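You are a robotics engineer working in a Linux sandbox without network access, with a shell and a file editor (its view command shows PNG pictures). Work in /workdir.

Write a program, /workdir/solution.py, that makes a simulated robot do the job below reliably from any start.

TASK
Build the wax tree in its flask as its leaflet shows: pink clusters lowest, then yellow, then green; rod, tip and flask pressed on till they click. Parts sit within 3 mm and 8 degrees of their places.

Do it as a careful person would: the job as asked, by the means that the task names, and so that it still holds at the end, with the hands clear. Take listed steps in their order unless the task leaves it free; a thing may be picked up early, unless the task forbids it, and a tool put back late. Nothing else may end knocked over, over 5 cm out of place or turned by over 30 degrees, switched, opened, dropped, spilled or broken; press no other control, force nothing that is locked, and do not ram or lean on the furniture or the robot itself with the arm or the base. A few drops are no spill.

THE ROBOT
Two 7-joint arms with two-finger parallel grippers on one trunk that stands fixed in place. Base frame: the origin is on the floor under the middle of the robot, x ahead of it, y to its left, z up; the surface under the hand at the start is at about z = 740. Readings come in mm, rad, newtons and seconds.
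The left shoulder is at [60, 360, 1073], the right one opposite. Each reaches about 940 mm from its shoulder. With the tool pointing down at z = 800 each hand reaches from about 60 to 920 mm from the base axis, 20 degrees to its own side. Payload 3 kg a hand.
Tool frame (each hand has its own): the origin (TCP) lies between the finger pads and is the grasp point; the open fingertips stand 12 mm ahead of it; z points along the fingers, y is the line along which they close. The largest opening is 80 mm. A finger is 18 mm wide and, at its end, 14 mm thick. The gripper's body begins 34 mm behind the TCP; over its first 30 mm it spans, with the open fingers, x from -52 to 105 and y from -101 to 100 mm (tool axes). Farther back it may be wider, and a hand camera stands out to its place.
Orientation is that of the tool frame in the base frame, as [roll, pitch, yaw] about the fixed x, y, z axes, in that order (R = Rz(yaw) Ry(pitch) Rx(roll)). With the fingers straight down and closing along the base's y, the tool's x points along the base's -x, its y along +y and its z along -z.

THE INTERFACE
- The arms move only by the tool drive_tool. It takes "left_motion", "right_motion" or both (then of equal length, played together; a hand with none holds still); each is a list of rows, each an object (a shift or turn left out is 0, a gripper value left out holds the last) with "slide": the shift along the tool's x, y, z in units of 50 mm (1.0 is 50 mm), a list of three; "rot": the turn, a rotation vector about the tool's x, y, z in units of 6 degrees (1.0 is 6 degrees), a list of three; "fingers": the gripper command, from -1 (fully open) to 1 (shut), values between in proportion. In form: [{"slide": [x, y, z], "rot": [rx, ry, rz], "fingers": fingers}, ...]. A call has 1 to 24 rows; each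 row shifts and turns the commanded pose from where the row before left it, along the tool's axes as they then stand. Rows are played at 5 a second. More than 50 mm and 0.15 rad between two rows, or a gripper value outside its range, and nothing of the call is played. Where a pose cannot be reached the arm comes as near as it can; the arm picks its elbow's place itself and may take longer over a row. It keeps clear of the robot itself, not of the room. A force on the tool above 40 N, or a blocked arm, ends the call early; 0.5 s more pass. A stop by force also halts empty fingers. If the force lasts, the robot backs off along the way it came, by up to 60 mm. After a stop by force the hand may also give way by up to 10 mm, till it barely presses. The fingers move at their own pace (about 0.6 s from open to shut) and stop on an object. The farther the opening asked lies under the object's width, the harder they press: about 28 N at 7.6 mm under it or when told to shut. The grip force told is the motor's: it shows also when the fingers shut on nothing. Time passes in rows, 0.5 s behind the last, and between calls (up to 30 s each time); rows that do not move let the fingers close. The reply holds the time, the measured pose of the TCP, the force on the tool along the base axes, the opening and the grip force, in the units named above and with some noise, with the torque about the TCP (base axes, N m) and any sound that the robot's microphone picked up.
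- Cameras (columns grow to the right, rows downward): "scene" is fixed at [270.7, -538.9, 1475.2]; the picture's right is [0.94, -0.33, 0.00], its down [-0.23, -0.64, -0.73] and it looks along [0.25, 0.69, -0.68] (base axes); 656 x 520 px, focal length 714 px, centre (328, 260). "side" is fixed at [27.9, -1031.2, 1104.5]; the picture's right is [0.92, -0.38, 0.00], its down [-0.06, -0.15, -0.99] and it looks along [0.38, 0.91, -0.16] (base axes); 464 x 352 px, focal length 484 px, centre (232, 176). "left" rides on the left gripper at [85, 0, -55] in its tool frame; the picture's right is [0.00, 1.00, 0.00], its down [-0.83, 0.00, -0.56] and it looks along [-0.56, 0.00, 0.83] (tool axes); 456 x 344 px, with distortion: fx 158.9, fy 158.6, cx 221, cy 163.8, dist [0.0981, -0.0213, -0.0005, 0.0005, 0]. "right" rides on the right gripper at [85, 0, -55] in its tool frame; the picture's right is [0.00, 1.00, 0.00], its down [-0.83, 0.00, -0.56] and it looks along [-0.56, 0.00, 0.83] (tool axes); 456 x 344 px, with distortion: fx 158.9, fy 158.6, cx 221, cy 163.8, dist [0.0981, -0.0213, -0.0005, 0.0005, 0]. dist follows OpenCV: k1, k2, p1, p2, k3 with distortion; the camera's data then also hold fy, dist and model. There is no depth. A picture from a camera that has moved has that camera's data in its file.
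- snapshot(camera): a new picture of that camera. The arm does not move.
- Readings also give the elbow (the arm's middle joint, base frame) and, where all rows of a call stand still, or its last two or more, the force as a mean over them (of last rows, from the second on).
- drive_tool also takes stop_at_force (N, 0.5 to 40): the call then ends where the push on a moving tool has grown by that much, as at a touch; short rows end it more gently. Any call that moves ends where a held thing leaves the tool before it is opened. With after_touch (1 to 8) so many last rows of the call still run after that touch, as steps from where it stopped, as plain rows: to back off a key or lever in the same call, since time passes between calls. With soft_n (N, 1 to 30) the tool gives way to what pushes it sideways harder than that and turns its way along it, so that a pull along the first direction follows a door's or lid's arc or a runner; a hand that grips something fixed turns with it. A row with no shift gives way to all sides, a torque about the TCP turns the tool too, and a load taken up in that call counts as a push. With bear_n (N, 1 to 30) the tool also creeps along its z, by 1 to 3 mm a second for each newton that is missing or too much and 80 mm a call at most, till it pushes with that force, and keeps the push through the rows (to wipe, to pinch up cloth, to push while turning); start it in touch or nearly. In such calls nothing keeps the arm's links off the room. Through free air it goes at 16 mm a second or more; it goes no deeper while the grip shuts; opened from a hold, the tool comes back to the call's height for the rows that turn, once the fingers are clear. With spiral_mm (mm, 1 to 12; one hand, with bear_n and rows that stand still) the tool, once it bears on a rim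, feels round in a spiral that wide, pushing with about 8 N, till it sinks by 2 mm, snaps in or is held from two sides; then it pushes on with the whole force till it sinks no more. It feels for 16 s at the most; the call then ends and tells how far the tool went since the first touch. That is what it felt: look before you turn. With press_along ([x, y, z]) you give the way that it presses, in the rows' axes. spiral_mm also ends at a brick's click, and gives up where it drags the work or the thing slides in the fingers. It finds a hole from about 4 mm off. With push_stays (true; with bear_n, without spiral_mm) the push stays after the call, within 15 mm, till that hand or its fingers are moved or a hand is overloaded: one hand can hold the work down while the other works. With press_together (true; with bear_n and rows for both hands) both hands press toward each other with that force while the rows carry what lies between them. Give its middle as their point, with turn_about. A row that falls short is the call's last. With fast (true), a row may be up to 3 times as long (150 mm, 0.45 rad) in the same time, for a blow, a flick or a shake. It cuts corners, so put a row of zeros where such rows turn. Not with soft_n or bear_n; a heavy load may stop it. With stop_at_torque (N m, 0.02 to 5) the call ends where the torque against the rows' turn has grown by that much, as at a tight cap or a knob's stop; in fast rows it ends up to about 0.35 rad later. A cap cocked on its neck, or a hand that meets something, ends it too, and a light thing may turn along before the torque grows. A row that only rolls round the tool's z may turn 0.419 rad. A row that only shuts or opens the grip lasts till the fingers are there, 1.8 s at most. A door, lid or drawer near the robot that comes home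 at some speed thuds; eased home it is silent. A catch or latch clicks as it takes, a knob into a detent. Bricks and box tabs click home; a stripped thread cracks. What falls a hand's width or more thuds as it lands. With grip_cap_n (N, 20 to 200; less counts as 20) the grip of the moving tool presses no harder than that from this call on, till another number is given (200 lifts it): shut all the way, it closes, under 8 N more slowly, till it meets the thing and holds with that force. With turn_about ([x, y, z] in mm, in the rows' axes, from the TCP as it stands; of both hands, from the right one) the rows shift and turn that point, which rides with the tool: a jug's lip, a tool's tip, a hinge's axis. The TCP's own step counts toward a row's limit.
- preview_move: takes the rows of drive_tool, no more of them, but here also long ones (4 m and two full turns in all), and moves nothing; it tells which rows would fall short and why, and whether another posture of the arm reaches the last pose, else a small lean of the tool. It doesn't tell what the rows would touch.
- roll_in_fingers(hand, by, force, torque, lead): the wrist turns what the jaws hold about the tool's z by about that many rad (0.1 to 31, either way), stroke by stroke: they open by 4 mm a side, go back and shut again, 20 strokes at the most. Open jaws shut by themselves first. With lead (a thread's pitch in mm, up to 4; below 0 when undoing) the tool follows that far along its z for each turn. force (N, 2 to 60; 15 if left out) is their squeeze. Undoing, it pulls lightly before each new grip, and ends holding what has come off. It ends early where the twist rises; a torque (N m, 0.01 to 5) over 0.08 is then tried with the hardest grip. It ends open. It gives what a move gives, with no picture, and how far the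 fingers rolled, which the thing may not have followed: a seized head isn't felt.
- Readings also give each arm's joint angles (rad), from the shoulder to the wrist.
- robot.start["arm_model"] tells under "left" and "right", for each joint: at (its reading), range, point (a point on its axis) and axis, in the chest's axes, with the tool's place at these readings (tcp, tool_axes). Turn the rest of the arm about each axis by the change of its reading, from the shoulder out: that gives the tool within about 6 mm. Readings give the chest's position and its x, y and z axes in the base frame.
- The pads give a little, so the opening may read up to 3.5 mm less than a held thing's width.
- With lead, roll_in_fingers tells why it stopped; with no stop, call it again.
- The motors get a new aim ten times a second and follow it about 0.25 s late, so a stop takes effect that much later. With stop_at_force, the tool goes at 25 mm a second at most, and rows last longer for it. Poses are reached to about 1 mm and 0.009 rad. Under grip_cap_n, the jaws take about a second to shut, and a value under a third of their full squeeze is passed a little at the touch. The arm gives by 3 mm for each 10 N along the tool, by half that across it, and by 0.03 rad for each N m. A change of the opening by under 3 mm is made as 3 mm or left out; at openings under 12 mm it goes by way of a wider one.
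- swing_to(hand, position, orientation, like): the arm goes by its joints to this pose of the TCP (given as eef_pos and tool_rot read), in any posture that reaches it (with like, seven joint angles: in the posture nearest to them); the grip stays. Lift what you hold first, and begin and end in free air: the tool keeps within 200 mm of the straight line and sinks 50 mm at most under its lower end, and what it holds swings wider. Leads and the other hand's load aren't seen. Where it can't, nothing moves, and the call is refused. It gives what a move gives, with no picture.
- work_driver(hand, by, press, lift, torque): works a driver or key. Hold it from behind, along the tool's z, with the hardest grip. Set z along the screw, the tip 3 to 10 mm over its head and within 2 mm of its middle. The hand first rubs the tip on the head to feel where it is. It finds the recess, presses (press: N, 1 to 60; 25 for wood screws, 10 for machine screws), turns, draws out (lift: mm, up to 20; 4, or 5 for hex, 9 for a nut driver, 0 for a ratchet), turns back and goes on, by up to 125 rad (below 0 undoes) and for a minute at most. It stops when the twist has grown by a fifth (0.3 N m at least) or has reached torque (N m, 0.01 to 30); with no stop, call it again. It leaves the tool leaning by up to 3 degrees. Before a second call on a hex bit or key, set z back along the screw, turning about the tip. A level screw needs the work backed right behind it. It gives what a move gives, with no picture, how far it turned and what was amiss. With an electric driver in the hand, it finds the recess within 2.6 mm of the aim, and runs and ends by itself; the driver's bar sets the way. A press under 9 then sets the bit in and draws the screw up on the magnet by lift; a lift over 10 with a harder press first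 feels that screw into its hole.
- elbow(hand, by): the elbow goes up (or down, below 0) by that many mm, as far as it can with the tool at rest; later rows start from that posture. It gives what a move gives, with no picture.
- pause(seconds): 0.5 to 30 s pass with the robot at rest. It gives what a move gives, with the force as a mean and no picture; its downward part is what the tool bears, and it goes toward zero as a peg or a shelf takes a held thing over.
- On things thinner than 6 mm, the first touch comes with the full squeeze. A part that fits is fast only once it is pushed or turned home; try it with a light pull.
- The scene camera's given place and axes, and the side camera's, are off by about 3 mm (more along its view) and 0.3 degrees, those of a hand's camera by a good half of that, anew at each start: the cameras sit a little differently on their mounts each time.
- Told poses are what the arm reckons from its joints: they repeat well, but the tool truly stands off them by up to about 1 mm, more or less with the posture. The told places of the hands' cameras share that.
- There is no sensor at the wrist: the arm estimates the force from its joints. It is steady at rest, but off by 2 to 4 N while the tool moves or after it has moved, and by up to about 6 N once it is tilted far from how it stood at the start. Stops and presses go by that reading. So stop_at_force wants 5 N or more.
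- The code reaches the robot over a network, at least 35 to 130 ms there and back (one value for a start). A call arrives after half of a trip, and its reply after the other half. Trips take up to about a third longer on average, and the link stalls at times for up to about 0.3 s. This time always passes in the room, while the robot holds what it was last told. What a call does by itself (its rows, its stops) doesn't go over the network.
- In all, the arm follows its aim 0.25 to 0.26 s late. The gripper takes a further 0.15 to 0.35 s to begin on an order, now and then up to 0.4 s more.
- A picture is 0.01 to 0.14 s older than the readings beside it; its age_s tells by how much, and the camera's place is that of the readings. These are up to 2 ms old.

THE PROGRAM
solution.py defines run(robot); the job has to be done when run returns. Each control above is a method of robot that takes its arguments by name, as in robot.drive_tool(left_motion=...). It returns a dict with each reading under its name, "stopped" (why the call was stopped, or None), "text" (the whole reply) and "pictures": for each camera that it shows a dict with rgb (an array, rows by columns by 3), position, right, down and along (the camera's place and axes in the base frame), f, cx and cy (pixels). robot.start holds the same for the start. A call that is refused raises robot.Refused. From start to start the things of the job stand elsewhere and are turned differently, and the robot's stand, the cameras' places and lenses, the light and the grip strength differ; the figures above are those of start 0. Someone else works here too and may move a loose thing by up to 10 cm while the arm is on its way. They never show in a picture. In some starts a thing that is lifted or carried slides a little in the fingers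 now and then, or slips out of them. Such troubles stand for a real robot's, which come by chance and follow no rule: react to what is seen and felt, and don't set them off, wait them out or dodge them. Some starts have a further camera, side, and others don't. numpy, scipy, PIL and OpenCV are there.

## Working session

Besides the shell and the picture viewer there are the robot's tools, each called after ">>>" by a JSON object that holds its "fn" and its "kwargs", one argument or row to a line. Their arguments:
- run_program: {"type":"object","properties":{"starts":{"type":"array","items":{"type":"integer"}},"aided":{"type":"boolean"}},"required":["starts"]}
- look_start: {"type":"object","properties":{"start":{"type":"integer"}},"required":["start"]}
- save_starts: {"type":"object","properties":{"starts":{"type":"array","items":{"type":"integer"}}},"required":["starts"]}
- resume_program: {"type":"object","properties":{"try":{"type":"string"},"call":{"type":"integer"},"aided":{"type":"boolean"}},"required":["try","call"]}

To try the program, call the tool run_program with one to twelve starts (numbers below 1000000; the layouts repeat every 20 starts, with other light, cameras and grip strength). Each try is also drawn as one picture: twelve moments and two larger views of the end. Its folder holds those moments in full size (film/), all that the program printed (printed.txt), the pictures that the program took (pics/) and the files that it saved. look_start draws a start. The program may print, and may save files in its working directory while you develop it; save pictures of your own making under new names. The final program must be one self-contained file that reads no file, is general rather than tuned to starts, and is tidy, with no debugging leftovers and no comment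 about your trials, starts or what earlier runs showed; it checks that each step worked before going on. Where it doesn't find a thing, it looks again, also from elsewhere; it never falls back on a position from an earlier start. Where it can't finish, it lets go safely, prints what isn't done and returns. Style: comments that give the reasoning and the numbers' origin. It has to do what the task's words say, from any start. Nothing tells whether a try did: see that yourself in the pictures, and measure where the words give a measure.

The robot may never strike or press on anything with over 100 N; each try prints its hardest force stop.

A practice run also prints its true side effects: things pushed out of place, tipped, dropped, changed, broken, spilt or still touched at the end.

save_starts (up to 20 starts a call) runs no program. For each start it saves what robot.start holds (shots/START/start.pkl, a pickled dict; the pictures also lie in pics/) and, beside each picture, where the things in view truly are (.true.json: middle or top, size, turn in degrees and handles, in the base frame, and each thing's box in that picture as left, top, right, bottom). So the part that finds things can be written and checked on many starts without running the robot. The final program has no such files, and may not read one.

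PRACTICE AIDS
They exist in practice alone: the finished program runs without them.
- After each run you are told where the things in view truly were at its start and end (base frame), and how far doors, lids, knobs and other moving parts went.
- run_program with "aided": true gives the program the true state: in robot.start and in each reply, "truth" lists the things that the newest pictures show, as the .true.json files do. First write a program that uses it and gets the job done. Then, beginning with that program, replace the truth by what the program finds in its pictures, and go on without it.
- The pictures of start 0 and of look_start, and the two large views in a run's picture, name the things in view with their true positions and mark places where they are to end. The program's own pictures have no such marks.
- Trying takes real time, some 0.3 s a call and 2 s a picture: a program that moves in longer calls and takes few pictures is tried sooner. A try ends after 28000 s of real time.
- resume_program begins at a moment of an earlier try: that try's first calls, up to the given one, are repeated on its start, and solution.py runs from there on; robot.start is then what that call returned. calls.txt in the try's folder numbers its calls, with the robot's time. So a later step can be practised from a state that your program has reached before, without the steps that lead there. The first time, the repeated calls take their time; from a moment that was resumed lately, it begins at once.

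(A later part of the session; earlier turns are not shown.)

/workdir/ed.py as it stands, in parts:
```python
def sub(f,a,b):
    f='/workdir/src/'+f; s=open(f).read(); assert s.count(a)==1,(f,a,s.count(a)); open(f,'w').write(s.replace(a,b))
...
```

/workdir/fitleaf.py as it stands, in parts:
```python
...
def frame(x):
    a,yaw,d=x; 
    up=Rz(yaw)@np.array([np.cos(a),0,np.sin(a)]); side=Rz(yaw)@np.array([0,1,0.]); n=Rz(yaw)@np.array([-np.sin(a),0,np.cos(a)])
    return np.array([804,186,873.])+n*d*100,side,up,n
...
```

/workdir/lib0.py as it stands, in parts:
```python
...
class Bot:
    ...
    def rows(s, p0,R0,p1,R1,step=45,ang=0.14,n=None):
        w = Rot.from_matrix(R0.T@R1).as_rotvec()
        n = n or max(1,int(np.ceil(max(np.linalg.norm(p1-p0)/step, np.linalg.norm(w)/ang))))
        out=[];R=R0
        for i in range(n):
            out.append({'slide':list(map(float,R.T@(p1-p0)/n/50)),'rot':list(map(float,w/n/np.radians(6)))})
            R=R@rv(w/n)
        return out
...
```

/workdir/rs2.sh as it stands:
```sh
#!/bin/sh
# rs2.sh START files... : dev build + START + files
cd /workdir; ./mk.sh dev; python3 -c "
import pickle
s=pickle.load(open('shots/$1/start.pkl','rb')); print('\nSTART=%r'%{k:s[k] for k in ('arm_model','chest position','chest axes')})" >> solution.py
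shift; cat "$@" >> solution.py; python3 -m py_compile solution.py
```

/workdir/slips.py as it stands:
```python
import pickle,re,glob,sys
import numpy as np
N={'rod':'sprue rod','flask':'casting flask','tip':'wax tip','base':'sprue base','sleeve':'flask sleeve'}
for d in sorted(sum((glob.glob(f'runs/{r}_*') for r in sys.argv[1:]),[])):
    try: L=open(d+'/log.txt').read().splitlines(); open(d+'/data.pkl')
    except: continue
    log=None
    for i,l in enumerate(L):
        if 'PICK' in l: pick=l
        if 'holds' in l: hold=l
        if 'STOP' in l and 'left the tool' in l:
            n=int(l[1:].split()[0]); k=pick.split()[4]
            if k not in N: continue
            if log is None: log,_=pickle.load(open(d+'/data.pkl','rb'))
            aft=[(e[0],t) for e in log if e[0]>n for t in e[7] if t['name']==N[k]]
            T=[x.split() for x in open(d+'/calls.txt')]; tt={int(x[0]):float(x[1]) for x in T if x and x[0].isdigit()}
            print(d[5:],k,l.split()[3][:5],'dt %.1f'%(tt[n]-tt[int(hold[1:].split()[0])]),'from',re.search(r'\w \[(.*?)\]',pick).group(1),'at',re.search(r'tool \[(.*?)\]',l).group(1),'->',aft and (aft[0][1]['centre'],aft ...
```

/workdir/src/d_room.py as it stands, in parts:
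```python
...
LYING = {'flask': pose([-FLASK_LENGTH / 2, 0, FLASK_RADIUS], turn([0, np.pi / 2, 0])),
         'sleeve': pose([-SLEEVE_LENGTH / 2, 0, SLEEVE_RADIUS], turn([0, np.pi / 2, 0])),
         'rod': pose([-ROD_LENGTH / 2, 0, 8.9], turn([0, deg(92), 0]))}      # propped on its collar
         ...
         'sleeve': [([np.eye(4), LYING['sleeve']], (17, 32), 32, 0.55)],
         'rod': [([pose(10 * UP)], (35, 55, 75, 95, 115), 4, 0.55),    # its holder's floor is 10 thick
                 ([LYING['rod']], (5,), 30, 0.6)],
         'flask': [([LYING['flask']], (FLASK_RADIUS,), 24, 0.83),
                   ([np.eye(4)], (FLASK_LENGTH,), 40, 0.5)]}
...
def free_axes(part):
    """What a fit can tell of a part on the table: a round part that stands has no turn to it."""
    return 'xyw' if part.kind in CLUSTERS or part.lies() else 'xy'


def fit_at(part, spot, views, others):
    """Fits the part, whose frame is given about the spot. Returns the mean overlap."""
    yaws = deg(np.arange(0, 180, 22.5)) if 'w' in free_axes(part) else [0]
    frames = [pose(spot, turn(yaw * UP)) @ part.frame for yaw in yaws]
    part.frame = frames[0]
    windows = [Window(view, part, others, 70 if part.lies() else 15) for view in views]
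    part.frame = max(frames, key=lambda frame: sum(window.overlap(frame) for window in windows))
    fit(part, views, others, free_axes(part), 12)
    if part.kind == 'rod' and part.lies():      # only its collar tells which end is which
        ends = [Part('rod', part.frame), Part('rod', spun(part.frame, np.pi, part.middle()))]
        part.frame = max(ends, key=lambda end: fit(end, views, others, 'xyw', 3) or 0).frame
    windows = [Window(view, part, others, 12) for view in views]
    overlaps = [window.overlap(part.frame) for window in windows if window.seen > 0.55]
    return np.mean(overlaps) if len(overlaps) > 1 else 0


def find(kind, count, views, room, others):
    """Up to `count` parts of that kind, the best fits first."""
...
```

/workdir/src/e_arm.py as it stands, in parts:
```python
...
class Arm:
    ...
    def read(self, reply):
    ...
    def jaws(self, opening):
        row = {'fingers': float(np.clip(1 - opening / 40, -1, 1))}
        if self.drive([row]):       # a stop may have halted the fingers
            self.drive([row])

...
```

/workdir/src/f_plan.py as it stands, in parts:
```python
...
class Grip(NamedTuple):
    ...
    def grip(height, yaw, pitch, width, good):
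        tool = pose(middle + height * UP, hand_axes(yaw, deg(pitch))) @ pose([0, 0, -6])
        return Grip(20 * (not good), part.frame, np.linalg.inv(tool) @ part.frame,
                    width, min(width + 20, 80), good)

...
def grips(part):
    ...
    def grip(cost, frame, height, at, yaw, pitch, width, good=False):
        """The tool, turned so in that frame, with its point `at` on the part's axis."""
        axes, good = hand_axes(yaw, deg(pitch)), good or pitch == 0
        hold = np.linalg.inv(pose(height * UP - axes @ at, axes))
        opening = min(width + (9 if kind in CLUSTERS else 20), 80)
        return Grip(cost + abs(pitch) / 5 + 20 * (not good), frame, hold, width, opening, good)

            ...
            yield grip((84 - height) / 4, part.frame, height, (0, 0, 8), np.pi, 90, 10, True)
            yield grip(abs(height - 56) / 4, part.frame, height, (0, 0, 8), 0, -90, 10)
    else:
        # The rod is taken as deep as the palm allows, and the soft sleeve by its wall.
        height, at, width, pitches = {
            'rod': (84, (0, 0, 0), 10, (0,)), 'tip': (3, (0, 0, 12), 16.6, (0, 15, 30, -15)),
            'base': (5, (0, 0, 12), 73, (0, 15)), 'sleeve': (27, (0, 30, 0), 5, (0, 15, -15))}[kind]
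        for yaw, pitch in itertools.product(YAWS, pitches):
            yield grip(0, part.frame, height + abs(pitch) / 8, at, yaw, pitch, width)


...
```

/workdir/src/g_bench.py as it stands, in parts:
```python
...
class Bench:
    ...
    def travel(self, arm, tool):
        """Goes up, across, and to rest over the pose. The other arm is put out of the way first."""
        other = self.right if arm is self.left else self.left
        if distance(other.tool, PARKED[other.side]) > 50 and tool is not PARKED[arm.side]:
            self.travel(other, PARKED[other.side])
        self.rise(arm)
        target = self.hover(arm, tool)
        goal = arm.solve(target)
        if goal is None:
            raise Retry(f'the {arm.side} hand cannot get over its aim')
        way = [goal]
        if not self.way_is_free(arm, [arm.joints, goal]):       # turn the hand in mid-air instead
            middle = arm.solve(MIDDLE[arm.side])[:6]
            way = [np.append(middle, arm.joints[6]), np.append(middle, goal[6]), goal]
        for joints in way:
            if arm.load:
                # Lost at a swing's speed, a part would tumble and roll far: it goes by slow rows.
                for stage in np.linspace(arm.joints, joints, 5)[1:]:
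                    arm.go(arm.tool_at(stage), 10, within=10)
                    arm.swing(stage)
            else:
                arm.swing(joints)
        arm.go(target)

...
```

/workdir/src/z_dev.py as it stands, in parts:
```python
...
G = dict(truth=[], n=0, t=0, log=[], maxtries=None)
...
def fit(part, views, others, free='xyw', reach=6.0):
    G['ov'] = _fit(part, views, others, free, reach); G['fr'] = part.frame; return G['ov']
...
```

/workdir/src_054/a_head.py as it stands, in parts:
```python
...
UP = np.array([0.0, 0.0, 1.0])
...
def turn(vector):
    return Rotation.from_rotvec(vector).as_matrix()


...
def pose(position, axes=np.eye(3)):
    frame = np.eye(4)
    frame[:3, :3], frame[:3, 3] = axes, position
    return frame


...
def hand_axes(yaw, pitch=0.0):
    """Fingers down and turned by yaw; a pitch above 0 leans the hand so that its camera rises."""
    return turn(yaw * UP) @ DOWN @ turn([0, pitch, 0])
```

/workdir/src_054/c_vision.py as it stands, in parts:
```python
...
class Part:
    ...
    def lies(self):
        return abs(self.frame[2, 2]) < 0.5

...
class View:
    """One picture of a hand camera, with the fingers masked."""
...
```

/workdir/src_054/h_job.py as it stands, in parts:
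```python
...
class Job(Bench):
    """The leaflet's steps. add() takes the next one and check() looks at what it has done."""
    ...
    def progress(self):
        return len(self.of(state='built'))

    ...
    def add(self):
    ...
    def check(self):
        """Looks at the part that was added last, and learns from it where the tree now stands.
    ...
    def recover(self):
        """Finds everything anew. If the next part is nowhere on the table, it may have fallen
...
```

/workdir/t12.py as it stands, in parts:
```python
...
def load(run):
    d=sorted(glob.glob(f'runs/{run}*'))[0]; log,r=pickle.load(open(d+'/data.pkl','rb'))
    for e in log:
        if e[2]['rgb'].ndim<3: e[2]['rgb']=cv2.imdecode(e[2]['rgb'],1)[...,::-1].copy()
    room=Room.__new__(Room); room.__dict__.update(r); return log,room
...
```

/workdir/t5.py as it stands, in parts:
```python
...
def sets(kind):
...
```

```bash
cd /workdir; grep -v "   slide" runs/060_start219/log.txt | cut -c1-170 | sed -n 1,32p; echo; grep -B22 -A6 "102 mm" runs/060_start1008/log.txt | cut -c1-170
```

```text
[29 35s] SURVEY 13 missing [] left 535.0 ceil 876.0 876.0
[29 35s] PICK left base [642.6 398.7 748.5] cost 0 w 73.0 z [0.0, 0.0, -1.0]
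[32 44s]   meas base loose xy ov 0.97 d [ 0.1 -1.1  0. ] rot [0. 0. 0.] err -0.4 0.6 0.0 yaw 0.0 tilt 0
[37 55s]   meas base loose xyz ov 0.96 d [0.1 0.9 0.7] rot [0. 0. 0.] err -0.3 1.5 0.7 yaw 0.0 tilt 0
[40 59s]   holds 67.6 12.6 True
[52 72s]   INHAND base [ 0.1 -0.9  0.7] tilt 0 67.4 12.4
[54 82s] STOP drive_tool row 18 (left hand): changed by as much as was asked [649.6, 330.6, 757.3] [-0.9, -0.9, -0.1] 
[54 82s] RELEASE base loose tcp [649.6 330.6 757.3] grip 67.6 12.7
[68 102s]   meas base built xyz ov 0.97 d [-0.2  0.3  0.2] rot [0. 0. 0.] err -0.2 0.9 0.2 yaw 0.0 tilt 0
[68 102s] PICK left rod [754.5  20.8 810.5] cost 0 w 10.0 z [0.0, 0.0, -1.0]
[72 107s]   meas rod loose xy ov 0.97 d [ 0.4 -0.2  0. ] rot [0. 0. 0.] err -0.1 0.6 0.0 yaw 0.0 tilt 0
[77 114s]   meas rod loose xyz ov 0.98 d [-0.   0.5  0.2] rot [0. 0. 0.] err -0.1 1.1 0.2 yaw 0.0 tilt 0
[81 120s]   holds 9.9 28.1 True
[88 132s] STOP drive_tool row 8 (left hand): the held thing left the tool [706.8, 252.1, 988.3] [1.2, -2.2, 0.1] 
[88 132s] heard: thud
Step 2 (rod): stopped in row 8 (left hand): the held thing left the tool; the commanded pose is now the measured one.
[88 132s] RELEASE rod loose tcp [706.8 252.1 988.3] grip 0.0 21.2
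[118 168s] SURVEY 13 missing [] left 535.0 ceil 876.0 887.0
[129 190s]   meas base built xyz ov 0.98 d [ 0.1  0.1 -0.1] rot [0. 0. 0.] err -0.1 1.0 -0.1 yaw 0.0 tilt 0
[129 190s] PICK left rod [707.8 240.  810.5] cost 0 w 10.0 z [0.0, 0.0, -1.0]
[133 194s]   meas rod loose xy ov 0.89 d [2.8 7.8 0. ] rot [0. 0. 0.] err -0.4 7.8 10.0 yaw 0.0 tilt 0
[138 202s]   meas rod loose xyz ov 0.97 d [  0.1  -6.4 -10.5] rot [0. 0. 0.] err -0.3 1.4 -0.5 yaw 0.0 tilt 0
Step 2 (rod): the rod is not where it should be.
[166 236s] SURVEY 13 missing [] left 535.0 ceil 876.0 876.0
[177 260s]   meas base built xyz ov 0.98 d [-0.1 -0.2 -0.2] rot [0. 0. 0.] err -0.2 0.8 -0.2 yaw 0.0 tilt 0
[177 260s] PICK left rod [709.9 241.5 810.5] cost 0 w 10.0 z [0.0, 0.0, -1.0]
[181 263s]   meas rod loose xy ov 0.91 d [-2.4  5.1  0. ] rot [0. 0. 0.] err -3.6 6.6 10.0 yaw 0.0 tilt 0
[186 270s]   meas rod loose xyz ov 0.97 d [ 2.8 -5.1 -9.7] rot [0. 0. 0.] err -0.7 1.5 0.3 yaw 0.0 tilt 0
Step 2 (rod): the rod is not where it should be.
[214 302s] SURVEY 13 missing [] left 535.0 ceil 876.0 876.0
[225 326s]   meas base built xyz ov 0.97 d [-0.   0.1  0.2] rot [0. 0. 0.] err -0.2 0.9 0.2 yaw 0.0 tilt 0
[225 326s] PICK left rod [708.3 236.2 810.5] cost 0 w 10.0 z [0.0, 0.0, -1.0]

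[873 1435s]    slide 0 10 [0.0, 0.0, 30.0] [0.5, -0.7, 4.5] 0.0
[874 1436s]    slide 0 10 [0.5, -0.7, 4.5] [0.0, 0.0, 0.3] 0.0
[875 1437s]    slide 0 30 [0.0, 0.0, 37.8] [0.2, -0.1, -0.5] 0.0
[877 1440s]    slide 0 20.0 [-0.2, 0.1, 0.3] [-0.1, -0.0, -0.4] 0.3
[879 1445s]    slide 1 20.0 [-0.0, 0.1, -70.0] [0.5, 0.1, 0.0] 0.4
[881 1446s]    slide 0 30 [0.0, 0.0, 69.8] [0.3, -0.2, -0.2] 0.0
[883 1450s]    slide 0 20.0 [-0.1, -0.5, -0.2] [0.3, 1.3, 0.0] 0.2
[885 1455s]    slide 1 20.0 [0.3, 1.2, -69.7] [0.4, -0.4, 0.2] 0.6
[886 1455s]   meas tip built xyz ov 0.91 d [ 0.5 -0.1  0.2] rot [0. 0. 0.] err 1.0 0.2 0.2 yaw 0.0 tilt 0
[887 1456s]    slide 0 30 [0.0, 0.0, 70.1] [-0.1, 0.4, -0.6] 0.0
[889 1459s]    slide 0 20.0 [0.0, -0.1, 0.1] [-0.1, -0.2, 0.0] 0.2
[891 1465s]    slide 1 20.0 [-0.1, -0.2, -90.9] [0.1, -0.6, -0.8] 0.3
[892 1465s] TURNS True [ 0.  0.  0.  0.  0. -1. -0. -2.] err [-0. -0.  0. -0.  0. -0.  1.  1.] match 0.80 far 0.67 without 0.31 shift [0. 0.]
[892 1465s] PICK left flask [ 336.6 -111.7  770. ] cost 9 w 60.0 z [0.68, 0.2, -0.71]
[893 1466s]    slide 0 30 [0.0, 0.0, 90.2] [-0.1, 0.6, 0.2] 0.1
[895 1470s]    slide 0 20.0 [-0.0, 0.4, -0.5] [0.1, -0.8, -0.1] 0.4
[896 1470s]   meas flask loose xyw ov 0.98 d [-0.2  1.2  0. ] rot [-0.  -0.   0.2] err 0.4 0.4 0.0 yaw 0.0 tilt 90
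[898 1472s]    slide 0 20.0 [-0.1, -0.0, 0.0] [-0.1, 0.1, 0.0] 0.1
[900 1473s]    slide 1 20.0 [-0.1, -0.0, -107.0] [-0.0, 0.1, -101.7] 0.2
[901 1474s]    slide 1 20.0 [-0.0, 0.1, -101.7] [0.1, 0.1, -101.8] 0.2
[902 1475s]    slide 1 20.0 [0.1, 0.1, -101.8] [0.1, 0.1, -101.8] 0.2
[903 1476s]    slide 1 20.0 [0.1, 0.1, -101.8] [0.1, 0.1, -101.8] 0.1
Step 12 (flask): the left hand stays 102 mm short of its aim.
[904 1477s]    slide 0 30 [0.0, 0.0, 5.3] [-0.3, 0.0, 0.7] 0.1
[906 1481s]    slide 0 20.0 [0.5, -0.1, 0.3] [0.3, -0.1, 0.2] 0.2
[909 1484s]    slide 0 20.0 [0.2, 0.3, -0.3] [0.3, 0.2, -0.3] 0.2
[912 1488s]    slide 0 20.0 [0.0, -0.6, 0.1] [-0.2, -0.1, 0.3] 0.2
[915 1491s]    slide 0 20.0 [-0.3, -0.2, -0.4] [0.0, -0.1, 0.8] 0.3
[918 1494s]    slide 0 20.0 [-0.3, -1.0, -0.7] [-0.4, 1.1, 0.2] 0.1
```

```bash
cd /workdir; python3 slips.py 060 2>&1 | cut -c1-170; ls -d runs/02[56]*; for d in runs/02[56]*; do echo $d; tail -12 $d/printed.txt | cut -c1-160; wc -l $d/calls.txt; done 2>/dev/null | head -70
```

```text
060_start1001 flask drive dt 5.7 from  798.5 -119.7  770.  at 330.0, 329.6, 1120.5 -> ([759.0, -76.0, 770.0], 90)
060_start1006 flask drive dt 3.1 from 542.3 208.4 803.  at 540.1, 205.5, 1002.9 -> ([536.0, 113.0, 770.0], 90)
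060_start1008 base drive dt 10.9 from 511.8 -73.1 748.5 at 387.8, 19.5, 925.2 -> ([399.0, 10.0, 748.0], 0)
060_start1008 rod drive dt 10.8 from 555.   20.  810.5 at 387.9, 47.6, 994.2 -> ([458.0, 51.0, 747.0], 92)
060_start1009 flask drive dt 2.9 from 470.9 -25.2 803.  at 471.9, -24.3, 963.7 -> ([416.0, -97.0, 770.0], 90)
060_start1009 flask drive dt 1.9 from  417.6 -101.3  770.  at 418.9, -96.3, 812.9 -> ([415.0, -97.0, 770.0], 90)
060_start1009 flask drive dt 3.0 from 415.4 -97.9 770.  at 416.2, -95.1, 895.6 -> ([418.0, -99.0, 770.0], 90)
060_start204 sleeve drive dt 10.9 from 439.1 -84.3 757.  at 516.9, 101.3, 940.8 -> ([515.0, 129.0, 757.0], 0)
060_start211 rod drive dt 2.8 from 555.2  19.1 810.5 at 555.6, 19.9, 933.2 -> ([555.0, 20.0, 806.0], 0)
060_start219 rod drive dt 12.2 from 754.5  20.8 810.5 at 706.8, 252.1, 988.3 -> ([711.0, 240.0, 796.0], 0)
060_start29 base drive dt 14.8 from 480.4 395.2 748.5 at 489.5, 329.9, 884.3 -> ([489.0, 330.0, 748.0], 0)
060_start29 sleeve drive dt 3.0 from 549.1 154.2 757.  at 556.2, 125.8, 897.1 -> ([548.0, 153.0, 757.0], 0)
060_start41 flask drive dt 4.0 from 570.2  69.9 770.  at 574.3, 71.2, 845.6 -> ([573.0, 72.0, 770.0], 90)
060_start43 flask drive dt 4.3 from 430.3 149.1 770.  at 432.4, 149.2, 844.0 -> ([431.0, 148.0, 770.0], 90)
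runs/025_start2
runs/026_start2
runs/025_start2
[189 265s] SURVEY 13 missing [] left 585.0 ceil 881.0 893.0
[192 273s]   meas base built xy ov 0.99 d [-0.2  0.1  0. ] rot [0. 0. 0.] err 0.5 0.8 0.0 yaw 0.0 tilt 0
[194 278s]   meas base built xy ov 0.99 d [ 0.2 -0.1  0. ] rot [0. 0. 0.] err 0.7 0.7 0.0 yaw 0.0 tilt 0
[194 278s]   meas rod held xyuv ov -1.00 d [-19.5 -25.3   1.4] rot [-6.3 10.9  0. ] err -162.6 -138.9 41.8 yaw 0.0 tilt 0
rod: the rod is not where it should be
[222 312s] SURVEY 13 missing [] left 585.0 ceil 876.0 876.0
[225 319s]   meas base built xy ov 0.99 d [-0. -0.  0.] rot [0. 0. 0.] err 0.7 0.7 0.0 yaw 0.0 tilt 0
[227 324s]   meas base built xy ov 0.99 d [-0.   0.1  0. ] rot [0. 0. 0.] err 0.6 0.7 0.0 yaw 0.0 tilt 0
[227 324s]   meas rod held xyuv ov -1.00 d [-22.5 -26.3   2.2] rot [-8.4 13.3  0. ] err -163.0 -138.3 41.8 yaw 0.0 tilt 0
rod: the rod is not where it should be
Not done: rod, cluster 1 (pink), cluster 2 (pink), cluster 3 (yellow), cluster 4 (yellow), cluster 5 (green), cluster 6 (green), cluster 7 (green), cluster 8 (g
[227 324s] cpu 36
227 runs/025_start2/calls.txt
runs/026_start2
[33 127s]    25 0.0 21.7 [([591.0, 61.0, 807.0], 19)]
[35 129s]    150 0.0 21.6 [([591.0, 61.0, 807.0], 19)]
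[37 131s]    25 0.0 21.4 [([591.0, 61.0, 807.0], 19)]
[41 136s] grip 2 2.0 0.1
[43 138s]    25 2.0 0.0 [([591.0, 61.0, 807.0], 19)]
[45 140s]    150 2.0 0.0 [([591.0, 61.0, 807.0], 19)]
[47 142s]    25 2.0 0.0 [([591.0, 61.0, 807.0], 19)]
[51 147s] grip 2 2.0 0.1
[53 149s]    25 2.0 0.1 [([591.0, 61.0, 807.0], 19)]
[55 151s]    150 2.0 0.1 [([591.0, 61.0, 807.0], 19)]
[57 153s]    25 2.0 0.0 [([591.0, 61.0, 807.0], 19)]
[60 157s] cpu 1
119 runs/026_start2/calls.txt
```

```bash
cd /workdir; cat > p_tmp.py <<'E'
from ed import *
sub('g_bench.py',"""            if arm.load:
                # Lost at a swing's speed, a part would tumble and roll far: it goes by slow rows.
""","""            if any(part.kind in ('tip', 'flask', 'sleeve') for part in arm.load):
                # Lost at a swing's speed, these would roll far: they go by slow rows.
""")
sub('d_room.py',"""         'rod': [([pose(10 * UP)], (35, 55, 75, 95, 115), 4, 0.55),    # its holder's floor is 10 thick
                 ([LYING['rod']], (5,), 30, 0.6)],
""","""         # The floor of the rod's holder is 10 thick. A rod that has fallen back into it may lean.
         'rod': [([pose(10 * UP), np.eye(4)], (35, 55, 75, 95, 115), 4, 0.7),
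                 ([LYING['rod']], (5,), 30, 0.6),
                 ([pose(10 * UP, turn([0, 0.1, 0]))], (60, 70, 80), 4, 0.6)],
""")
sub('d_room.py',"""    fit(part, views, others, free_axes(part), 12)
""","""    leans = 0.5 < part.frame[2, 2] < 0.999
    fit(part, views, others, free_axes(part) + 'zuv' * leans, 20 if leans else 12)
""")
sub('f_plan.py',"""            yield grip(0, part.frame, height + abs(pitch) / 8, at, yaw, pitch, width)
""","""            slant = abs(part.frame[2, :3] @ hand_axes(yaw)[:, 1])     # the jaws had better close level
            yield grip(50 * slant, part.frame, height + abs(pitch) / 8, at, yaw, pitch, width)
""")
E
python3 p_tmp.py; cat > t33.py <<'E'
# rod / sleeve finds in logged surveys
exec(open('t12.py').read().split("if __name__")[0])
_fa=fit_at; R=[]
def fit_at(p,*a):
    o=_fa(p,*a); R.append('%s%d:%.2f'%('L' if p.lies() else 'z',p.frame[2,3],o)); return o
for d in sorted(glob.glob('runs/060_*')+glob.glob('runs/053_*')):
    log,room=load(d[5:]); sets=[log[:9]]
    if d.endswith('219'): sets.append([e for e in log if 88<e[0]<=118])
    if d.endswith('1008'): sets.append([e for e in log if e[0]>[int(l[1:].split()[0]) for l in open(d+'/log.txt') if 'RELEASE rod' in l][0]][:9])
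    for es in sets:
        out=d[5:]
        for n,m in ((6,np.zeros(6)),(9,[e for e in log if e[1]=='left'][-1][5])):
            vs=[View(e[2],e[3],e[4],m) for e in es[:n]]
            for k in ('rod','sleeve'):
                R.clear(); f=find(k,1,vs,room,[]); out+=' | '+' '.join(r for r in R if float(r.split(':')[1])>.5)
        print(out)
E
python3 t33.py; cat > e8.py <<'E'
def _run(robot):
    job = Job(robot); job.left.jaws(80)
    _fa = globals()['fit_at']
    def fit_at(p, *a):
        o = _fa(p, *a)
        if p.kind == 'rod': print('rod', p.frame[:3, 3], p.frame[:3, 2].round(2).tolist(), round(o, 2))
        return o
    globals()['fit_at'] = fit_at
    job.recover()
    while job.progress() < 2: job.add(); job.check()
G['all'] = False; G['tail'] = 30
E
./rs2.sh 2 e8.py
```

```text
Traceback (most recent call last):
  File "/workdir/t33.py", line 15, in <module>
    R.clear(); f=find(k,1,vs,room,[]); out+=' | '+' '.join(r for r in R if float(r.split(':')[1])>.5)
                 ~~~~^^^^^^^^^^^^^^^^
  File "/workdir/src/d_room.py", line 153, in find
    overlap = fit_at(probe, spot, views, others)
  File "/workdir/t33.py", line 5, in fit_at
    o=_fa(p,*a); R.append('%s%d:%.2f'%('L' if p.lies() else 'z',p.frame[2,3],o)); return o
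  File "/workdir/src/d_room.py", line 136, in fit_at
    fit(part, views, others, free_axes(part) + 'zuv' * leans, 20 if leans else 12)
                                               ~~~~~~^~~~~~~
TypeError: can't multiply sequence by non-int of type 'numpy.bool'
```

>>> {"fn": "resume_program", "kwargs": {
  "try": "026_start2",
  "call": 119,
  "aided": true
}}

```text
start 2: the program ran to its end; ended at 180 s after 20 calls; force stops 0; side effects: none; picture: runs/061_start2/film.png
truly, at the start (base frame, mm): sprue base middle [408.0, -88.0, 748.0], turned -1.0 degrees; bead cluster middle [518.0, 177.0, 746.0], turned 97.0 degrees; bead cluster middle [523.0, 456.0, 746.0], turned 37.0 degrees; disc cluster middle [609.0, 358.0, 746.0], turned -169.0 degrees; disc cluster middle [343.0, 26.0, 746.0], turned 82.0 degrees; earring cluster middle [542.0, 265.0, 746.0], turned 105.0 degrees; earring cluster middle [442.0, 269.0, 746.0], turned -10.0 degrees; earring cluster middle [524.0, 393.0, 746.0], turned -174.0 degrees; earring cluster middle [411.0, 208.0, 746.0], turned -102.0 degrees; flask sleeve middle [507.0, 78.0, 757.0], turned 31.0 degrees; sprue rod middle [605.0, 70.0, 805.0], turned -90.0 degrees; wax tip middle [442.0, 342.0, 747.0], turned -50.0 degrees; casting flask middle [621.0, -110.0, 770.0], turned -129.0 degrees; hatch panel middle [590.0, -213.0, 786.0], turned 180.0 degrees; barrel panel middle [590.0, -255.0, 786.0], turned 0.0 degrees; barrel panel middle [590.0, -293.0, 786.0], turned 0.0 degrees
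truly, at the end (base frame, mm): sprue base middle [450.0, -51.0, 748.0], turned -1.0 degrees; bead cluster middle [518.0, 177.0, 746.0], turned 97.0 degrees; bead cluster middle [523.0, 456.0, 746.0], turned 37.0 degrees; disc cluster middle [609.0, 358.0, 746.0], turned -169.0 degrees; disc cluster middle [343.0, 26.0, 746.0], turned 82.0 degrees; earring cluster middle [542.0, 265.0, 746.0], turned 105.0 degrees; earring cluster middle [442.0, 269.0, 746.0], turned -10.0 degrees; earring cluster middle [524.0, 393.0, 746.0], turned -174.0 degrees; earring cluster middle [411.0, 208.0, 746.0], turned -102.0 degrees; flask sleeve middle [507.0, 78.0, 757.0], turned 31.0 degrees; sprue rod middle [591.0, 61.0, 807.0], turned -82.0 degrees; wax tip middle [442.0, 342.0, 747.0], turned -50.0 degrees; casting flask middle [621.0, -110.0, 770.0], turned -129.0 degrees; wax tree leaflet middle [839.0, 128.0, 873.0], turned -95.0 degrees; bearing bush middle [358.0, -375.0, 748.0], turned -90.0 degrees; contact ring middle [415.0, -404.0, 746.0], turned -90.0 degrees
Traceback (most recent call last):
  File "solution.py", line 1792, in run
    try: _run(Spy(robot)); verdict()
         ~~~~^^^^^^^^^^^^
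  File "solution.py", line 1810, in _run
    job.recover()
    ~~~~~~~~~~~^^
  File "solution.py", line 1631, in recover
    self.survey()
    ~~~~~~~~~~~^^
  File "solution.py", line 1732, in survey
    _survey(self); P('SURVEY', len(self.parts), 'missing', [k for k in KIT if len(self.of(k)) < KIT[k]], 'left', self.room.left, '
    ~~~~~~~^^^^^^
  File "solution.py", line 1178, in survey
    self.find_kit(views)
    ~~~~~~~~~~~~~^^^^^^^
  File "solution.py", line 1163, in find_kit
    self.parts += find(kind, count - len(self.of(kind)), views, self.room, self.parts)
                  ~~~~^^^^^^^^^^^^^^^^^^^^^^^^^^^^^^^^^^^^^^^^^^^^^^^^^^^^^^^^^^^^^^^^
  File "solution.py", line 588, in find
    overlap = fit_at(probe, spot, views, others)
  File "solution.py", line 1806, in fit_at
    o = _fa(p, *a)
  File "solution.py", line 571, in fit_at
    fit(part, views, others, free_axes(part) + 'zuv' * leans, 20 if leans else 12)
                                               ~~~~~~^~~~~~~
TypeError: can't multiply sequence by non-int of type 'numpy.bool'

[20 180s] cpu 0
```

```bash
cd /workdir; cat > p_tmp.py <<'E'
from ed import *
sub('d_room.py',"""    leans = 0.5 < part.frame[2, 2] < 0.999
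    fit(part, views, others, free_axes(part) + 'zuv' * leans, 20 if leans else 12)
""","""    if 0.5 < part.frame[2, 2] < 0.999:      # it leans, by an angle that has yet to be found
        fit(part, views, others, 'xyzuv', 20)
    fit(part, views, others, free_axes(part), 12)
""")
E
python3 p_tmp.py; python3 t33.py; ./rs2.sh 2 e8.py
```

```text
053_start326 | z750:0.94 z740:0.84 | z740:0.93 L772:0.67 | z750:0.93 z740:0.82 | z740:0.92 L772:0.70
053_start341 | z750:0.92 z740:0.80 | z740:0.92 L772:0.65 | z750:0.93 z740:0.82 | z740:0.93 L772:0.67
053_start344 | z750:0.86 z740:0.80 | z740:0.91 L772:0.56 | z750:0.94 z740:0.81 | z740:0.91 L772:0.58
053_start346 | z750:0.95 z740:0.85 | z740:0.94 L772:0.67 | z750:0.95 z740:0.84 | z740:0.94 L772:0.69
053_start348 | z750:0.90 z740:0.87 | z740:0.91 L772:0.55 | z750:0.92 z740:0.82 | z740:0.92 L772:0.54
053_start351 | z750:0.91 z740:0.88 | z740:0.89 L772:0.63 | z750:0.93 z740:0.84 | z740:0.90 L772:0.67
053_start353 | z750:0.89 z740:0.78 | z740:0.92 L772:0.67 | z750:0.89 z740:0.79 | z740:0.93 L772:0.65
053_start354 | z750:0.85 z740:0.77 | z740:0.87 L772:0.57 z740:0.86 L772:0.56 | z750:0.91 z740:0.82 | z740:0.90 L772:0.57
053_start355 | z750:0.80 z740:0.71 | z740:0.91 L772:0.65 | z750:0.94 z740:0.83 | z740:0.91 L772:0.65
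053_start356 | z750:0.89 z740:0.79 | z740:0.88 L772:0.63 | z750:0.89 z740:0.80 | z740:0.88 L772:0.65
053_start358 | z750:0.86 z740:0.87 | z740:0.86 L772:0.54 | z750:0.91 z740:0.84 | z740:0.89 L772:0.64
053_start359 | z750:0.91 z740:0.79 | z740:0.88 L772:0.66 | z750:0.94 z740:0.84 | z740:0.92 L772:0.65
060_start1001 | z750:0.90 z740:0.78 | z740:0.88 L772:0.65 | z750:0.93 z740:0.82 | z740:0.93 L772:0.66
060_start1006 | z750:0.95 z740:0.86 | z740:0.94 L772:0.67 | z750:0.96 z740:0.84 | z740:0.94 L772:0.69
060_start1008 | z750:0.85 z740:0.89 | z740:0.82 L772:0.54 | z750:0.92 z740:0.83 | z740:0.91 L772:0.55
060_start1008 | L748:0.77 | z740:0.82 L772:0.51 | L748:0.92 | z740:0.90 L772:0.58 z740:0.90 L772:0.58
060_start1009 | z750:0.88 z740:0.81 | z740:0.92 L772:0.57 | z750:0.91 z740:0.83 | z740:0.94 L772:0.59
060_start204 | z750:0.93 z740:0.84 | z740:0.91 L772:0.58 | z750:0.93 z740:0.82 | z740:0.90 L772:0.59
060_start211 | z750:0.93 z740:0.86 | z740:0.91 L772:0.63 | z750:0.94 z740:0.84 | z740:0.92 L772:0.67
060_start219 | z750:0.93 z740:0.82 | z740:0.90 L772:0.65 | z750:0.95 z740:0.84 | z740:0.92 L772:0.65
060_start219 | z750:0.84 z740:0.92 | z740:0.90 L772:0.68 | z750:0.82 z740:0.92 | z740:0.93 L772:0.71
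060_start29 | z750:0.85 z740:0.82 | z740:0.88 L772:0.53 | z750:0.90 z740:0.83 | z740:0.93 L772:0.58
060_start346 | z750:0.94 z740:0.85 | z740:0.93 L772:0.67 | z750:0.95 z740:0.83 | z740:0.93 L772:0.69
060_start41 | z750:0.89 z740:0.79 | z740:0.89 L772:0.67 | z750:0.93 z740:0.82 | z740:0.92 L772:0.67
060_start43 | z750:0.92 z740:0.84 | z740:0.91 L772:0.57 | z750:0.95 z740:0.86 | z740:0.91 L772:0.62
060_start72 | z750:0.87 z740:0.78 | z740:0.92 L772:0.58 | z750:0.93 z740:0.83 | z740:0.92 L772:0.61
```

>>> {"fn": "resume_program", "kwargs": {
  "try": "026_start2",
  "call": 119,
  "aided": true
}}

```text
start 2: the program ran to its end; ended at 319 s after 98 calls; force stops 0; side effects: none; picture: runs/062_start2/film.png
truly, at the start (base frame, mm): sprue base middle [408.0, -88.0, 748.0], turned -1.0 degrees; bead cluster middle [518.0, 177.0, 746.0], turned 97.0 degrees; bead cluster middle [523.0, 456.0, 746.0], turned 37.0 degrees; disc cluster middle [609.0, 358.0, 746.0], turned -169.0 degrees; disc cluster middle [343.0, 26.0, 746.0], turned 82.0 degrees; earring cluster middle [542.0, 265.0, 746.0], turned 105.0 degrees; earring cluster middle [442.0, 269.0, 746.0], turned -10.0 degrees; earring cluster middle [524.0, 393.0, 746.0], turned -174.0 degrees; earring cluster middle [411.0, 208.0, 746.0], turned -102.0 degrees; flask sleeve middle [507.0, 78.0, 757.0], turned 31.0 degrees; sprue rod middle [605.0, 70.0, 805.0], turned -90.0 degrees; wax tip middle [442.0, 342.0, 747.0], turned -50.0 degrees; casting flask middle [621.0, -110.0, 770.0], turned -129.0 degrees; hatch panel middle [590.0, -213.0, 786.0], turned 180.0 degrees; barrel panel middle [590.0, -255.0, 786.0], turned 0.0 degrees; barrel panel middle [590.0, -293.0, 786.0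], turned 0.0 degrees
truly, at the end (base frame, mm): sprue base middle [430.0, -10.0, 748.0], turned -1.0 degrees; bead cluster middle [518.0, 177.0, 746.0], turned 97.0 degrees; bead cluster middle [523.0, 456.0, 746.0], turned 37.0 degrees; disc cluster middle [609.0, 358.0, 746.0], turned -169.0 degrees; disc cluster middle [343.0, 26.0, 746.0], turned 82.0 degrees; earring cluster middle [542.0, 265.0, 746.0], turned 105.0 degrees; earring cluster middle [442.0, 269.0, 746.0], turned -10.0 degrees; earring cluster middle [524.0, 393.0, 746.0], turned -174.0 degrees; earring cluster middle [411.0, 208.0, 746.0], turned -102.0 degrees; flask sleeve middle [507.0, 78.0, 757.0], turned 31.0 degrees; sprue rod middle [430.0, -10.0, 802.0], turned -30.0 degrees; wax tip middle [442.0, 342.0, 747.0], turned -50.0 degrees; casting flask middle [621.0, -110.0, 770.0], turned -129.0 degrees; end plate middle [458.0, -230.0, 753.0], turned -90.0 degrees; hatch panel middle [590.0, -213.0, 786.0], turned 180.0 degrees; barrel panel middle [590.0, -255.0, 786.0], turned 0.0 degrees
rod [584.6  61.9 740. ] [0.0, 0.0, 1.0] 0.36
rod [430.5 333.  750. ] [0.0, 0.0, 1.0] 0.28
rod [432.5 338.5 740. ] [0.0, 0.0, 1.0] 0.42
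rod [428.5 318.6 750. ] [0.0, 0.0, 1.0] 0.26
rod [428.7 319.3 740. ] [0.0, 0.0, 1.0] 0.24
rod [514.9 438.6 750. ] [0.0, 0.0, 1.0] 0.22
rod [514.4 444.  740. ] [0.0, 0.0, 1.0] 0.27
rod [499.9 439.4 748.9] [0.71, 0.71, -0.03] 0.44
rod [513.9 124.  748.9] [-0.0, 1.0, -0.03] 0.36
rod [443.4 351.  748.9] [-0.73, -0.68, -0.03] 0.33
rod [580.7 120.1 748.9] [0.39, -0.92, -0.03] 0.29
rod [600.8  71.2 757.2] [-0.27, -0.17, 0.95] 0.93
rod [451.5 380.1 664.6] [-0.17, -0.4, 0.9] 0.53
rod [446.3 401.2 685.6] [-0.12, -0.66, 0.74] 0.51
rod [442.  380.8 703.2] [-0.15, -0.65, 0.75] 0.51
rod [590.8  62.2 750. ] [0.0, 0.0, 1.0] 0.33
rod [592.2  60.  740. ] [0.0, 0.0, 1.0] 0.34
rod [443.1 326.6 750. ] [0.0, 0.0, 1.0] 0.23
rod [443.1 329.6 740. ] [0.0, 0.0, 1.0] 0.28
rod [518.  442.9 750. ] [0.0, 0.0, 1.0] 0.21
rod [519.9 447.7 740. ] [0.0, 0.0, 1.0] 0.26
rod [505.9 436.2 748.9] [0.68, 0.74, -0.03] 0.43
rod [516.9 201.9 748.9] [0.02, -1.0, -0.03] 0.4
rod [471.1 315.2 748.9] [-0.74, 0.67, -0.03] 0.28
rod [601.3 -15.2 748.9] [0.05, 1.0, -0.03] 0.27
rod [606.1  70.6 754.3] [-0.27, -0.18, 0.95] 0.96
rod [422.7 349.1 669.2] [0.23, -0.09, 0.97] 0.54
rod [535.5 491.5 678.1] [-0.14, -0.43, 0.89] 0.48
rod [419.1 352.  657.6] [0.25, -0.1, 0.96] 0.54
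rod z746 t0 d0
[98 318s] cpu 15
```

>>> {"fn": "save_starts", "kwargs": {
  "starts": [219]
}}

```text
shots/219: start.pkl, pics/000_scene.true.json, pics/000_right.true.json, pics/000_left.true.json, pics/000_side.true.json
```

```bash
cd /workdir; sed -i 's/(60, 70, 80), 4, 0.6)/(60, 70, 80), 4, 0.75)/' src/d_room.py; sed -i "s/G\['tail'\] = 30/G['tail'] = 3/" e8.py; ./rs2.sh 219 e8.py; ls -d runs/05[012]*; grep -h "TIP\|in hand\|Retry" runs/052*/log.txt | cut -c1-170 | head -40; diff src_052/c_vision.py src_054/c_vision.py; diff src_052/d_room.py src_054/d_room.py; diff src_052/g_bench.py src_054/g_bench.py | head -70; python3 lk3.py $(ls -d runs/052*|head -1) 'wax tip' 0 190 22
```

```text
runs/050_start337
runs/051_start337
runs/052_start330
runs/052_start337
TIP 74 4 views: axis [0. 0. 1.] mid [ 369.2 -130.   747.2] [([369.0, -130.0, 747.0], -16.0, 0)]
in hand [0]
TIP 147 4 views: axis [ 0.  0. -1.] mid [ 401.2 -109.8  747.8] [([401.0, -110.0, 747.0], -163.0, 180)]
TIP 201 4 views: axis [ 0.  0. -1.] mid [ 371.5 -140.4  747.8] [([371.0, -140.0, 747.0], -99.0, 180)]
TIP 255 4 views: axis [ 0.  0. -1.] mid [ 372.7 -140.1  747.8] [([373.0, -140.0, 747.0], -9.0, 180)]
TIP 309 4 views: axis [ 0.  0. -1.] mid [ 373.6 -140.9  747.8] [([373.0, -141.0, 747.0], 81.0, 180)]
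TIP 365 4 views: axis [ 0.  0. -1.] mid [ 374.4 -140.6  747.8] [([374.0, -141.0, 747.0], 175.0, 180)]
TIP 421 4 views: axis [ 0.  0. -1.] mid [ 373.9 -140.1  747.8] [([374.0, -140.0, 747.0], -88.0, 180)]
Retry 455 no tip lies where it can be taken
TIP 500 3 views: axis [ 0.  0. -1.] mid [ 372.6 -139.5  747.8] [([372.0, -139.0, 747.0], -9.0, 180)]
TIP 549 3 views: axis [ 0.  0. -1.] mid [ 372.4 -141.2  747.8] [([372.0, -141.0, 747.0], 74.0, 180)]
TIP 599 3 views: axis [ 0.  0. -1.] mid [ 369.5 -141.7  747.8] [([369.0, -141.0, 747.0], 130.0, 180)]
TIP 647 3 views: axis [ 0.  0. -1.] mid [ 374.4 -141.3  747.8] [([374.0, -141.0, 747.0], -132.0, 180)]
TIP 695 3 views: axis [ 0.  0. -1.] mid [ 375.  -141.4  747.8] [([375.0, -141.0, 747.0], 5.0, 180)]
TIP 743 3 views: axis [ 0.  0. -1.] mid [ 374.3 -140.4  747.8] [([374.0, -140.0, 747.0], 114.0, 180)]
Retry 774 no tip lies where it can be taken
TIP 824 4 views: axis [ 0.  0. -1.] mid [ 370.3 -141.6  747.8] [([370.0, -142.0, 747.0], 174.0, 180)]
TIP 878 4 views: axis [ 0.  0. -1.] mid [ 370.9 -141.4  747.8] [([371.0, -141.0, 747.0], -125.0, 180)]
TIP 933 4 views: axis [ 0.  0. -1.] mid [ 372.1 -141.1  747.8] [([372.0, -141.0, 747.0], -49.0, 180)]
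TIP 991 4 views: axis [ 0.  0. -1.] mid [ 373.1 -141.4  747.8] [([373.0, -141.0, 747.0], 15.0, 180)]
TIP 1045 4 views: axis [ 0.  0. -1.] mid [ 372.9 -142.6  747.8] [([373.0, -143.0, 747.0], 69.0, 180)]
TIP 1099 4 views: axis [ 0.  0. -1.] mid [ 375.1 -141.2  747.8] [([375.0, -141.0, 747.0], 164.0, 180)]
Retry 1131 no tip lies where it can be taken
TIP 1176 3 views: axis [ 0.  0. -1.] mid [ 374.  -141.3  747.8] [([374.0, -141.0, 747.0], -113.0, 180)]
TIP 1224 3 views: axis [ 0.  0. -1.] mid [ 373.  -140.8  747.8] [([373.0, -140.0, 747.0], -42.0, 180)]
TIP 1272 3 views: axis [ 0.  0. -1.] mid [ 371.1 -142.   747.8] [([371.0, -142.0, 747.0], 25.0, 180)]
TIP 1322 3 views: axis [ 0.  0. -1.] mid [ 372.1 -142.4  747.8] [([372.0, -142.0, 747.0], 104.0, 180)]
TIP 1370 3 views: axis [ 0.  0. -1.] mid [ 373.5 -141.   747.8] [([373.0, -140.0, 747.0], -156.0, 180)]
TIP 1420 3 views: axis [ 0.  0. -1.] mid [ 371.4 -141.7  747.8] [([371.0, -141.0, 747.0], -87.0, 180)]
Retry 1451 no tip lies where it can be taken
TIP 73 4 views: axis [0. 0. 1.] mid [449.6 250.2 747.2] [([351.0, 236.0, 747.0], 25.0, 0)]
Retry 77 the tip is not where it should be
TIP 104 0 views: axis [0. 0. 1.] mid [350.5 237.1 747.2] [([351.0, 236.0, 747.0], 25.0, 0)]
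TIP 149 4 views: axis [0. 0. 1.] mid [530.1 210.4 747.2] [([530.0, 210.0, 747.0], 25.0, 0)]
in hand [0]
TIP 221 4 views: axis [ 0.  0. -1.] mid [545.5 203.2 747.8] [([545.0, 203.0, 747.0], 92.0, 180)]
TIP 277 4 views: axis [ 0.  0. -1.] mid [540.6 207.6 747.8] [([540.0, 207.0, 747.0], 82.0, 180)]
TIP 334 4 views: axis [ 0.  0. -1.] mid [541.2 209.9 747.8] [([541.0, 210.0, 747.0], 97.0, 180)]
TIP 394 4 views: axis [ 0.  0. -1.] mid [541.2 206.3 747.8] [([541.0, 206.0, 747.0], 66.0, 180)]
TIP 451 4 views: axis [ 0.  0. -1.] mid [539.7 208.3 747.8] [([539.0, 208.0, 747.0], 47.0, 180)]
38c38
<         middle = ys[ndimage.uniform_filter1d(hidden, int(LEAFLET_WIDTH / CELL))[band].argmax() + band.argmax()]
---
>         middle = ys[band][ndimage.uniform_filter1d(hidden, int(LEAFLET_WIDTH / CELL))[band].argmax()]
73c73,74
<         kit = [cv2.dilate(view.draw([part.corners() for part in parts]), np.ones((7, 7))) > 0 for view in views]
---
>         hulls = [part.corners() for part in parts]
>         kit = [cv2.dilate(view.draw(hulls), np.ones((7, 7))) > 0 for view in views]
89d89
<          'tip': pose([-6, 0, 8.3], turn([0, np.pi / 2, 0])),
156,171d155
< 
< 
< def tumbled_tip(spot, views, others):
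<     """The frame of a tip that may rest any way up. Its outline tells whether it stands or lies,
<     and its bore, which shows darker than the rim round it, tells one end from the other."""
<     def score(probe):
<         overlap = fit(probe, views, others, free_axes(probe)) or 0
<         rim, bore = (place(probe.frame, circle(radius, 0)) for radius in (6.7, 2))
<         rays = [view.position - probe.frame[:3, 3] for view in views]
<         darker = [np.mean(view.sample(view.shade, rim) - view.sample(view.shade, bore))
<                   for view, ray in zip(views, rays) if -ray @ probe.frame[:3, 2] > 0.35 * np.linalg.norm(ray)]
<         return overlap + 0.1 * sum(value - 0.25 for value in darker)
< 
<     frames = [pose(spot), pose(spot + 15 * UP, DOWN)]
<     frames += [pose(spot, turn(yaw * UP)) @ LYING['tip'] for yaw in deg(np.arange(0, 360, 45))]
<     return max((Part('tip', frame) for frame in frames), key=score).frame
9a10
> ELSEWHERE = [(0, 0, 0), (-100, -150, 0), (100, 150, 0), (100, -150, 0), (-100, 150, 0)]
17,19c18,20
< def outward(tool):
<     """A cost for a camera that looks toward the robot, where the green floor is behind all."""
<     return 25 * max(tool[0, 0], 0)
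---
> def effort(arm, tool):
>     """A pose's cost: the turn to it, and a camera that looks toward the robot and the green floor."""
>     return 3 * angle_between(arm.tool, tool) + 25 * max(tool[0, 0], 0)
30,31c31
<         self.handled = set()    # the kinds that have been in a hand
<         self.offsets = itertools.cycle([[0, 0, 0], [-100, -150, 0], [100, 150, 0], [100, -150, 0], [-100, 150, 0]])
---
>         self.offsets = itertools.cycle(ELSEWHERE)
101c101
<         best = cheapest([(3 * angle_between(arm.tool, tool) + outward(tool), (tool,)) for tool in tools],
---
>         best = cheapest([(effort(arm, tool), (tool,)) for tool in tools],
152,153c152,153
<         # Half of a rim is lost where the white leaflet is behind it.
<         if overlap < (0.25 if probe.kind == 'rim' else 0.5) or distance(probe.frame, part.frame) > 2 * reach:
---
>         least = 0.25 if probe.kind == 'rim' else 0.5    # a rim is lost where the leaflet is behind it
>         if overlap < least or distance(probe.frame, part.frame) > 2 * reach:
176,184d175
<     def look_at_tip(self, tip):
<         """Looks from all sides that have room at a tip which may have fallen."""
<         spot, views = np.append(tip.middle()[:2], TABLE), []
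<         for yaws in np.split(YAWS, 4):
<             tools = [pose(spot + 45 * UP, hand_axes(yaw)) for yaw in yaws[:3]]
<             if self.best_pose(self.left, tools, self.tops()) is not None:
<                 views.append(self.view_from(tools))
<         tip.frame = tumbled_tip(spot, views, self.besides(tip))
< 
236,238c227,229
<             near = sorted((other for other in self.of(state='loose') if other is not part
<                            and other.kind != 'rod' and np.linalg.norm(other.middle() - part.middle()) < 200),
<                           key=lambda other: np.linalg.norm(other.middle() - part.middle()))
---
>             gaps = {other: np.linalg.norm(other.middle() - part.middle())
>                     for other in self.of(state='loose') if other is not part and other.kind != 'rod'}
>             near = sorted((other for other in gaps if gaps[other] < 200), key=gaps.get)
275c266,267
<         if not (arm.pinch(grip.width) if part.kind in CLUSTERS else arm.clamp(grip.width, part.kind == 'base')):
---
>         fragile, soft = part.kind in CLUSTERS, part.kind == 'base'
>         if not (arm.pinch(grip.width) if fragile else arm.clamp(grip.width, soft)):
279d270
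<         self.handled.add(part.kind)
282,283d272
<         if part.kind == 'tip' and part.frame[2, 2] < 0.5:
<             hold = TIPPING
322,324c311
<         options = [(3 * angle_between(arm.tool, arm.carrying(frame)) + outward(arm.carrying(frame)), (frame,))
<                    for frame in frames]
<         best = cheapest(options, gap)
---
>         best = cheapest([(effort(arm, arm.carrying(frame)), (frame,)) for frame in frames], gap)
374,376d360
<             for part in parts:
<                 if kind == 'tip' and kind in self.handled and part.middle()[2] < TABLE + 12:
<                     self.look_at_tip(part)
```

>>> {"fn": "resume_program", "kwargs": {
  "try": "060_start219",
  "call": 90,
  "aided": true
}}

```text
start 219: the program ran to its end; ended at 255 s after 81 calls; force stops 0; side effects: none; picture: runs/064_start219/film.png
truly, at the start (base frame, mm): sprue base middle [643.0, 397.0, 748.0], turned 40.0 degrees; bead cluster middle [655.0, -15.0, 746.0], turned -7.0 degrees; bead cluster middle [764.0, 363.0, 746.0], turned 84.0 degrees; disc cluster middle [529.0, 375.0, 746.0], turned 83.0 degrees; disc cluster middle [774.0, 120.0, 746.0], turned -144.0 degrees; earring cluster middle [572.0, 197.0, 746.0], turned 36.0 degrees; earring cluster middle [552.0, 106.0, 746.0], turned -119.0 degrees; earring cluster middle [497.0, 208.0, 746.0], turned -173.0 degrees; earring cluster middle [651.0, 206.0, 746.0], turned -160.0 degrees; flask sleeve middle [616.0, -112.0, 757.0], turned 78.0 degrees; sprue rod middle [755.0, 20.0, 805.0], turned -90.0 degrees; wax tip middle [640.0, 95.0, 747.0], turned 78.0 degrees; casting flask middle [782.0, -113.0, 770.0], turned -19.0 degrees; end plate middle [608.0, -280.0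, 753.0], turned -90.0 degrees
truly, at the end (base frame, mm): sprue base middle [650.0, 330.0, 748.0], turned 40.0 degrees; bead cluster middle [655.0, -15.0, 746.0], turned -7.0 degrees; bead cluster middle [764.0, 363.0, 746.0], turned 84.0 degrees; disc cluster middle [529.0, 375.0, 746.0], turned 83.0 degrees; disc cluster middle [774.0, 120.0, 746.0], turned -144.0 degrees; earring cluster middle [572.0, 197.0, 746.0], turned 36.0 degrees; earring cluster middle [552.0, 106.0, 746.0], turned -119.0 degrees; earring cluster middle [497.0, 208.0, 746.0], turned -173.0 degrees; earring cluster middle [651.0, 206.0, 746.0], turned -160.0 degrees; flask sleeve middle [616.0, -112.0, 757.0], turned 78.0 degrees; sprue rod middle [650.0, 330.0, 802.0], turned -90.0 degrees; wax tip middle [640.0, 95.0, 747.0], turned 78.0 degrees; casting flask middle [782.0, -113.0, 770.0], turned -19.0 degrees; wax tree leaflet middle [998.0, 123.0, 873.0], turned -94.0 degrees; bearing bush middle [508.0, -425.0, 748.0], turned -90.0 degrees
rod [743.2 346.  750. ] [0.0, 0.0, 1.0] 0.18
rod [750.3 349.7 740. ] [0.0, 0.0, 1.0] 0.22
rod z746 t0 d0
[81 255s] cpu 11
```

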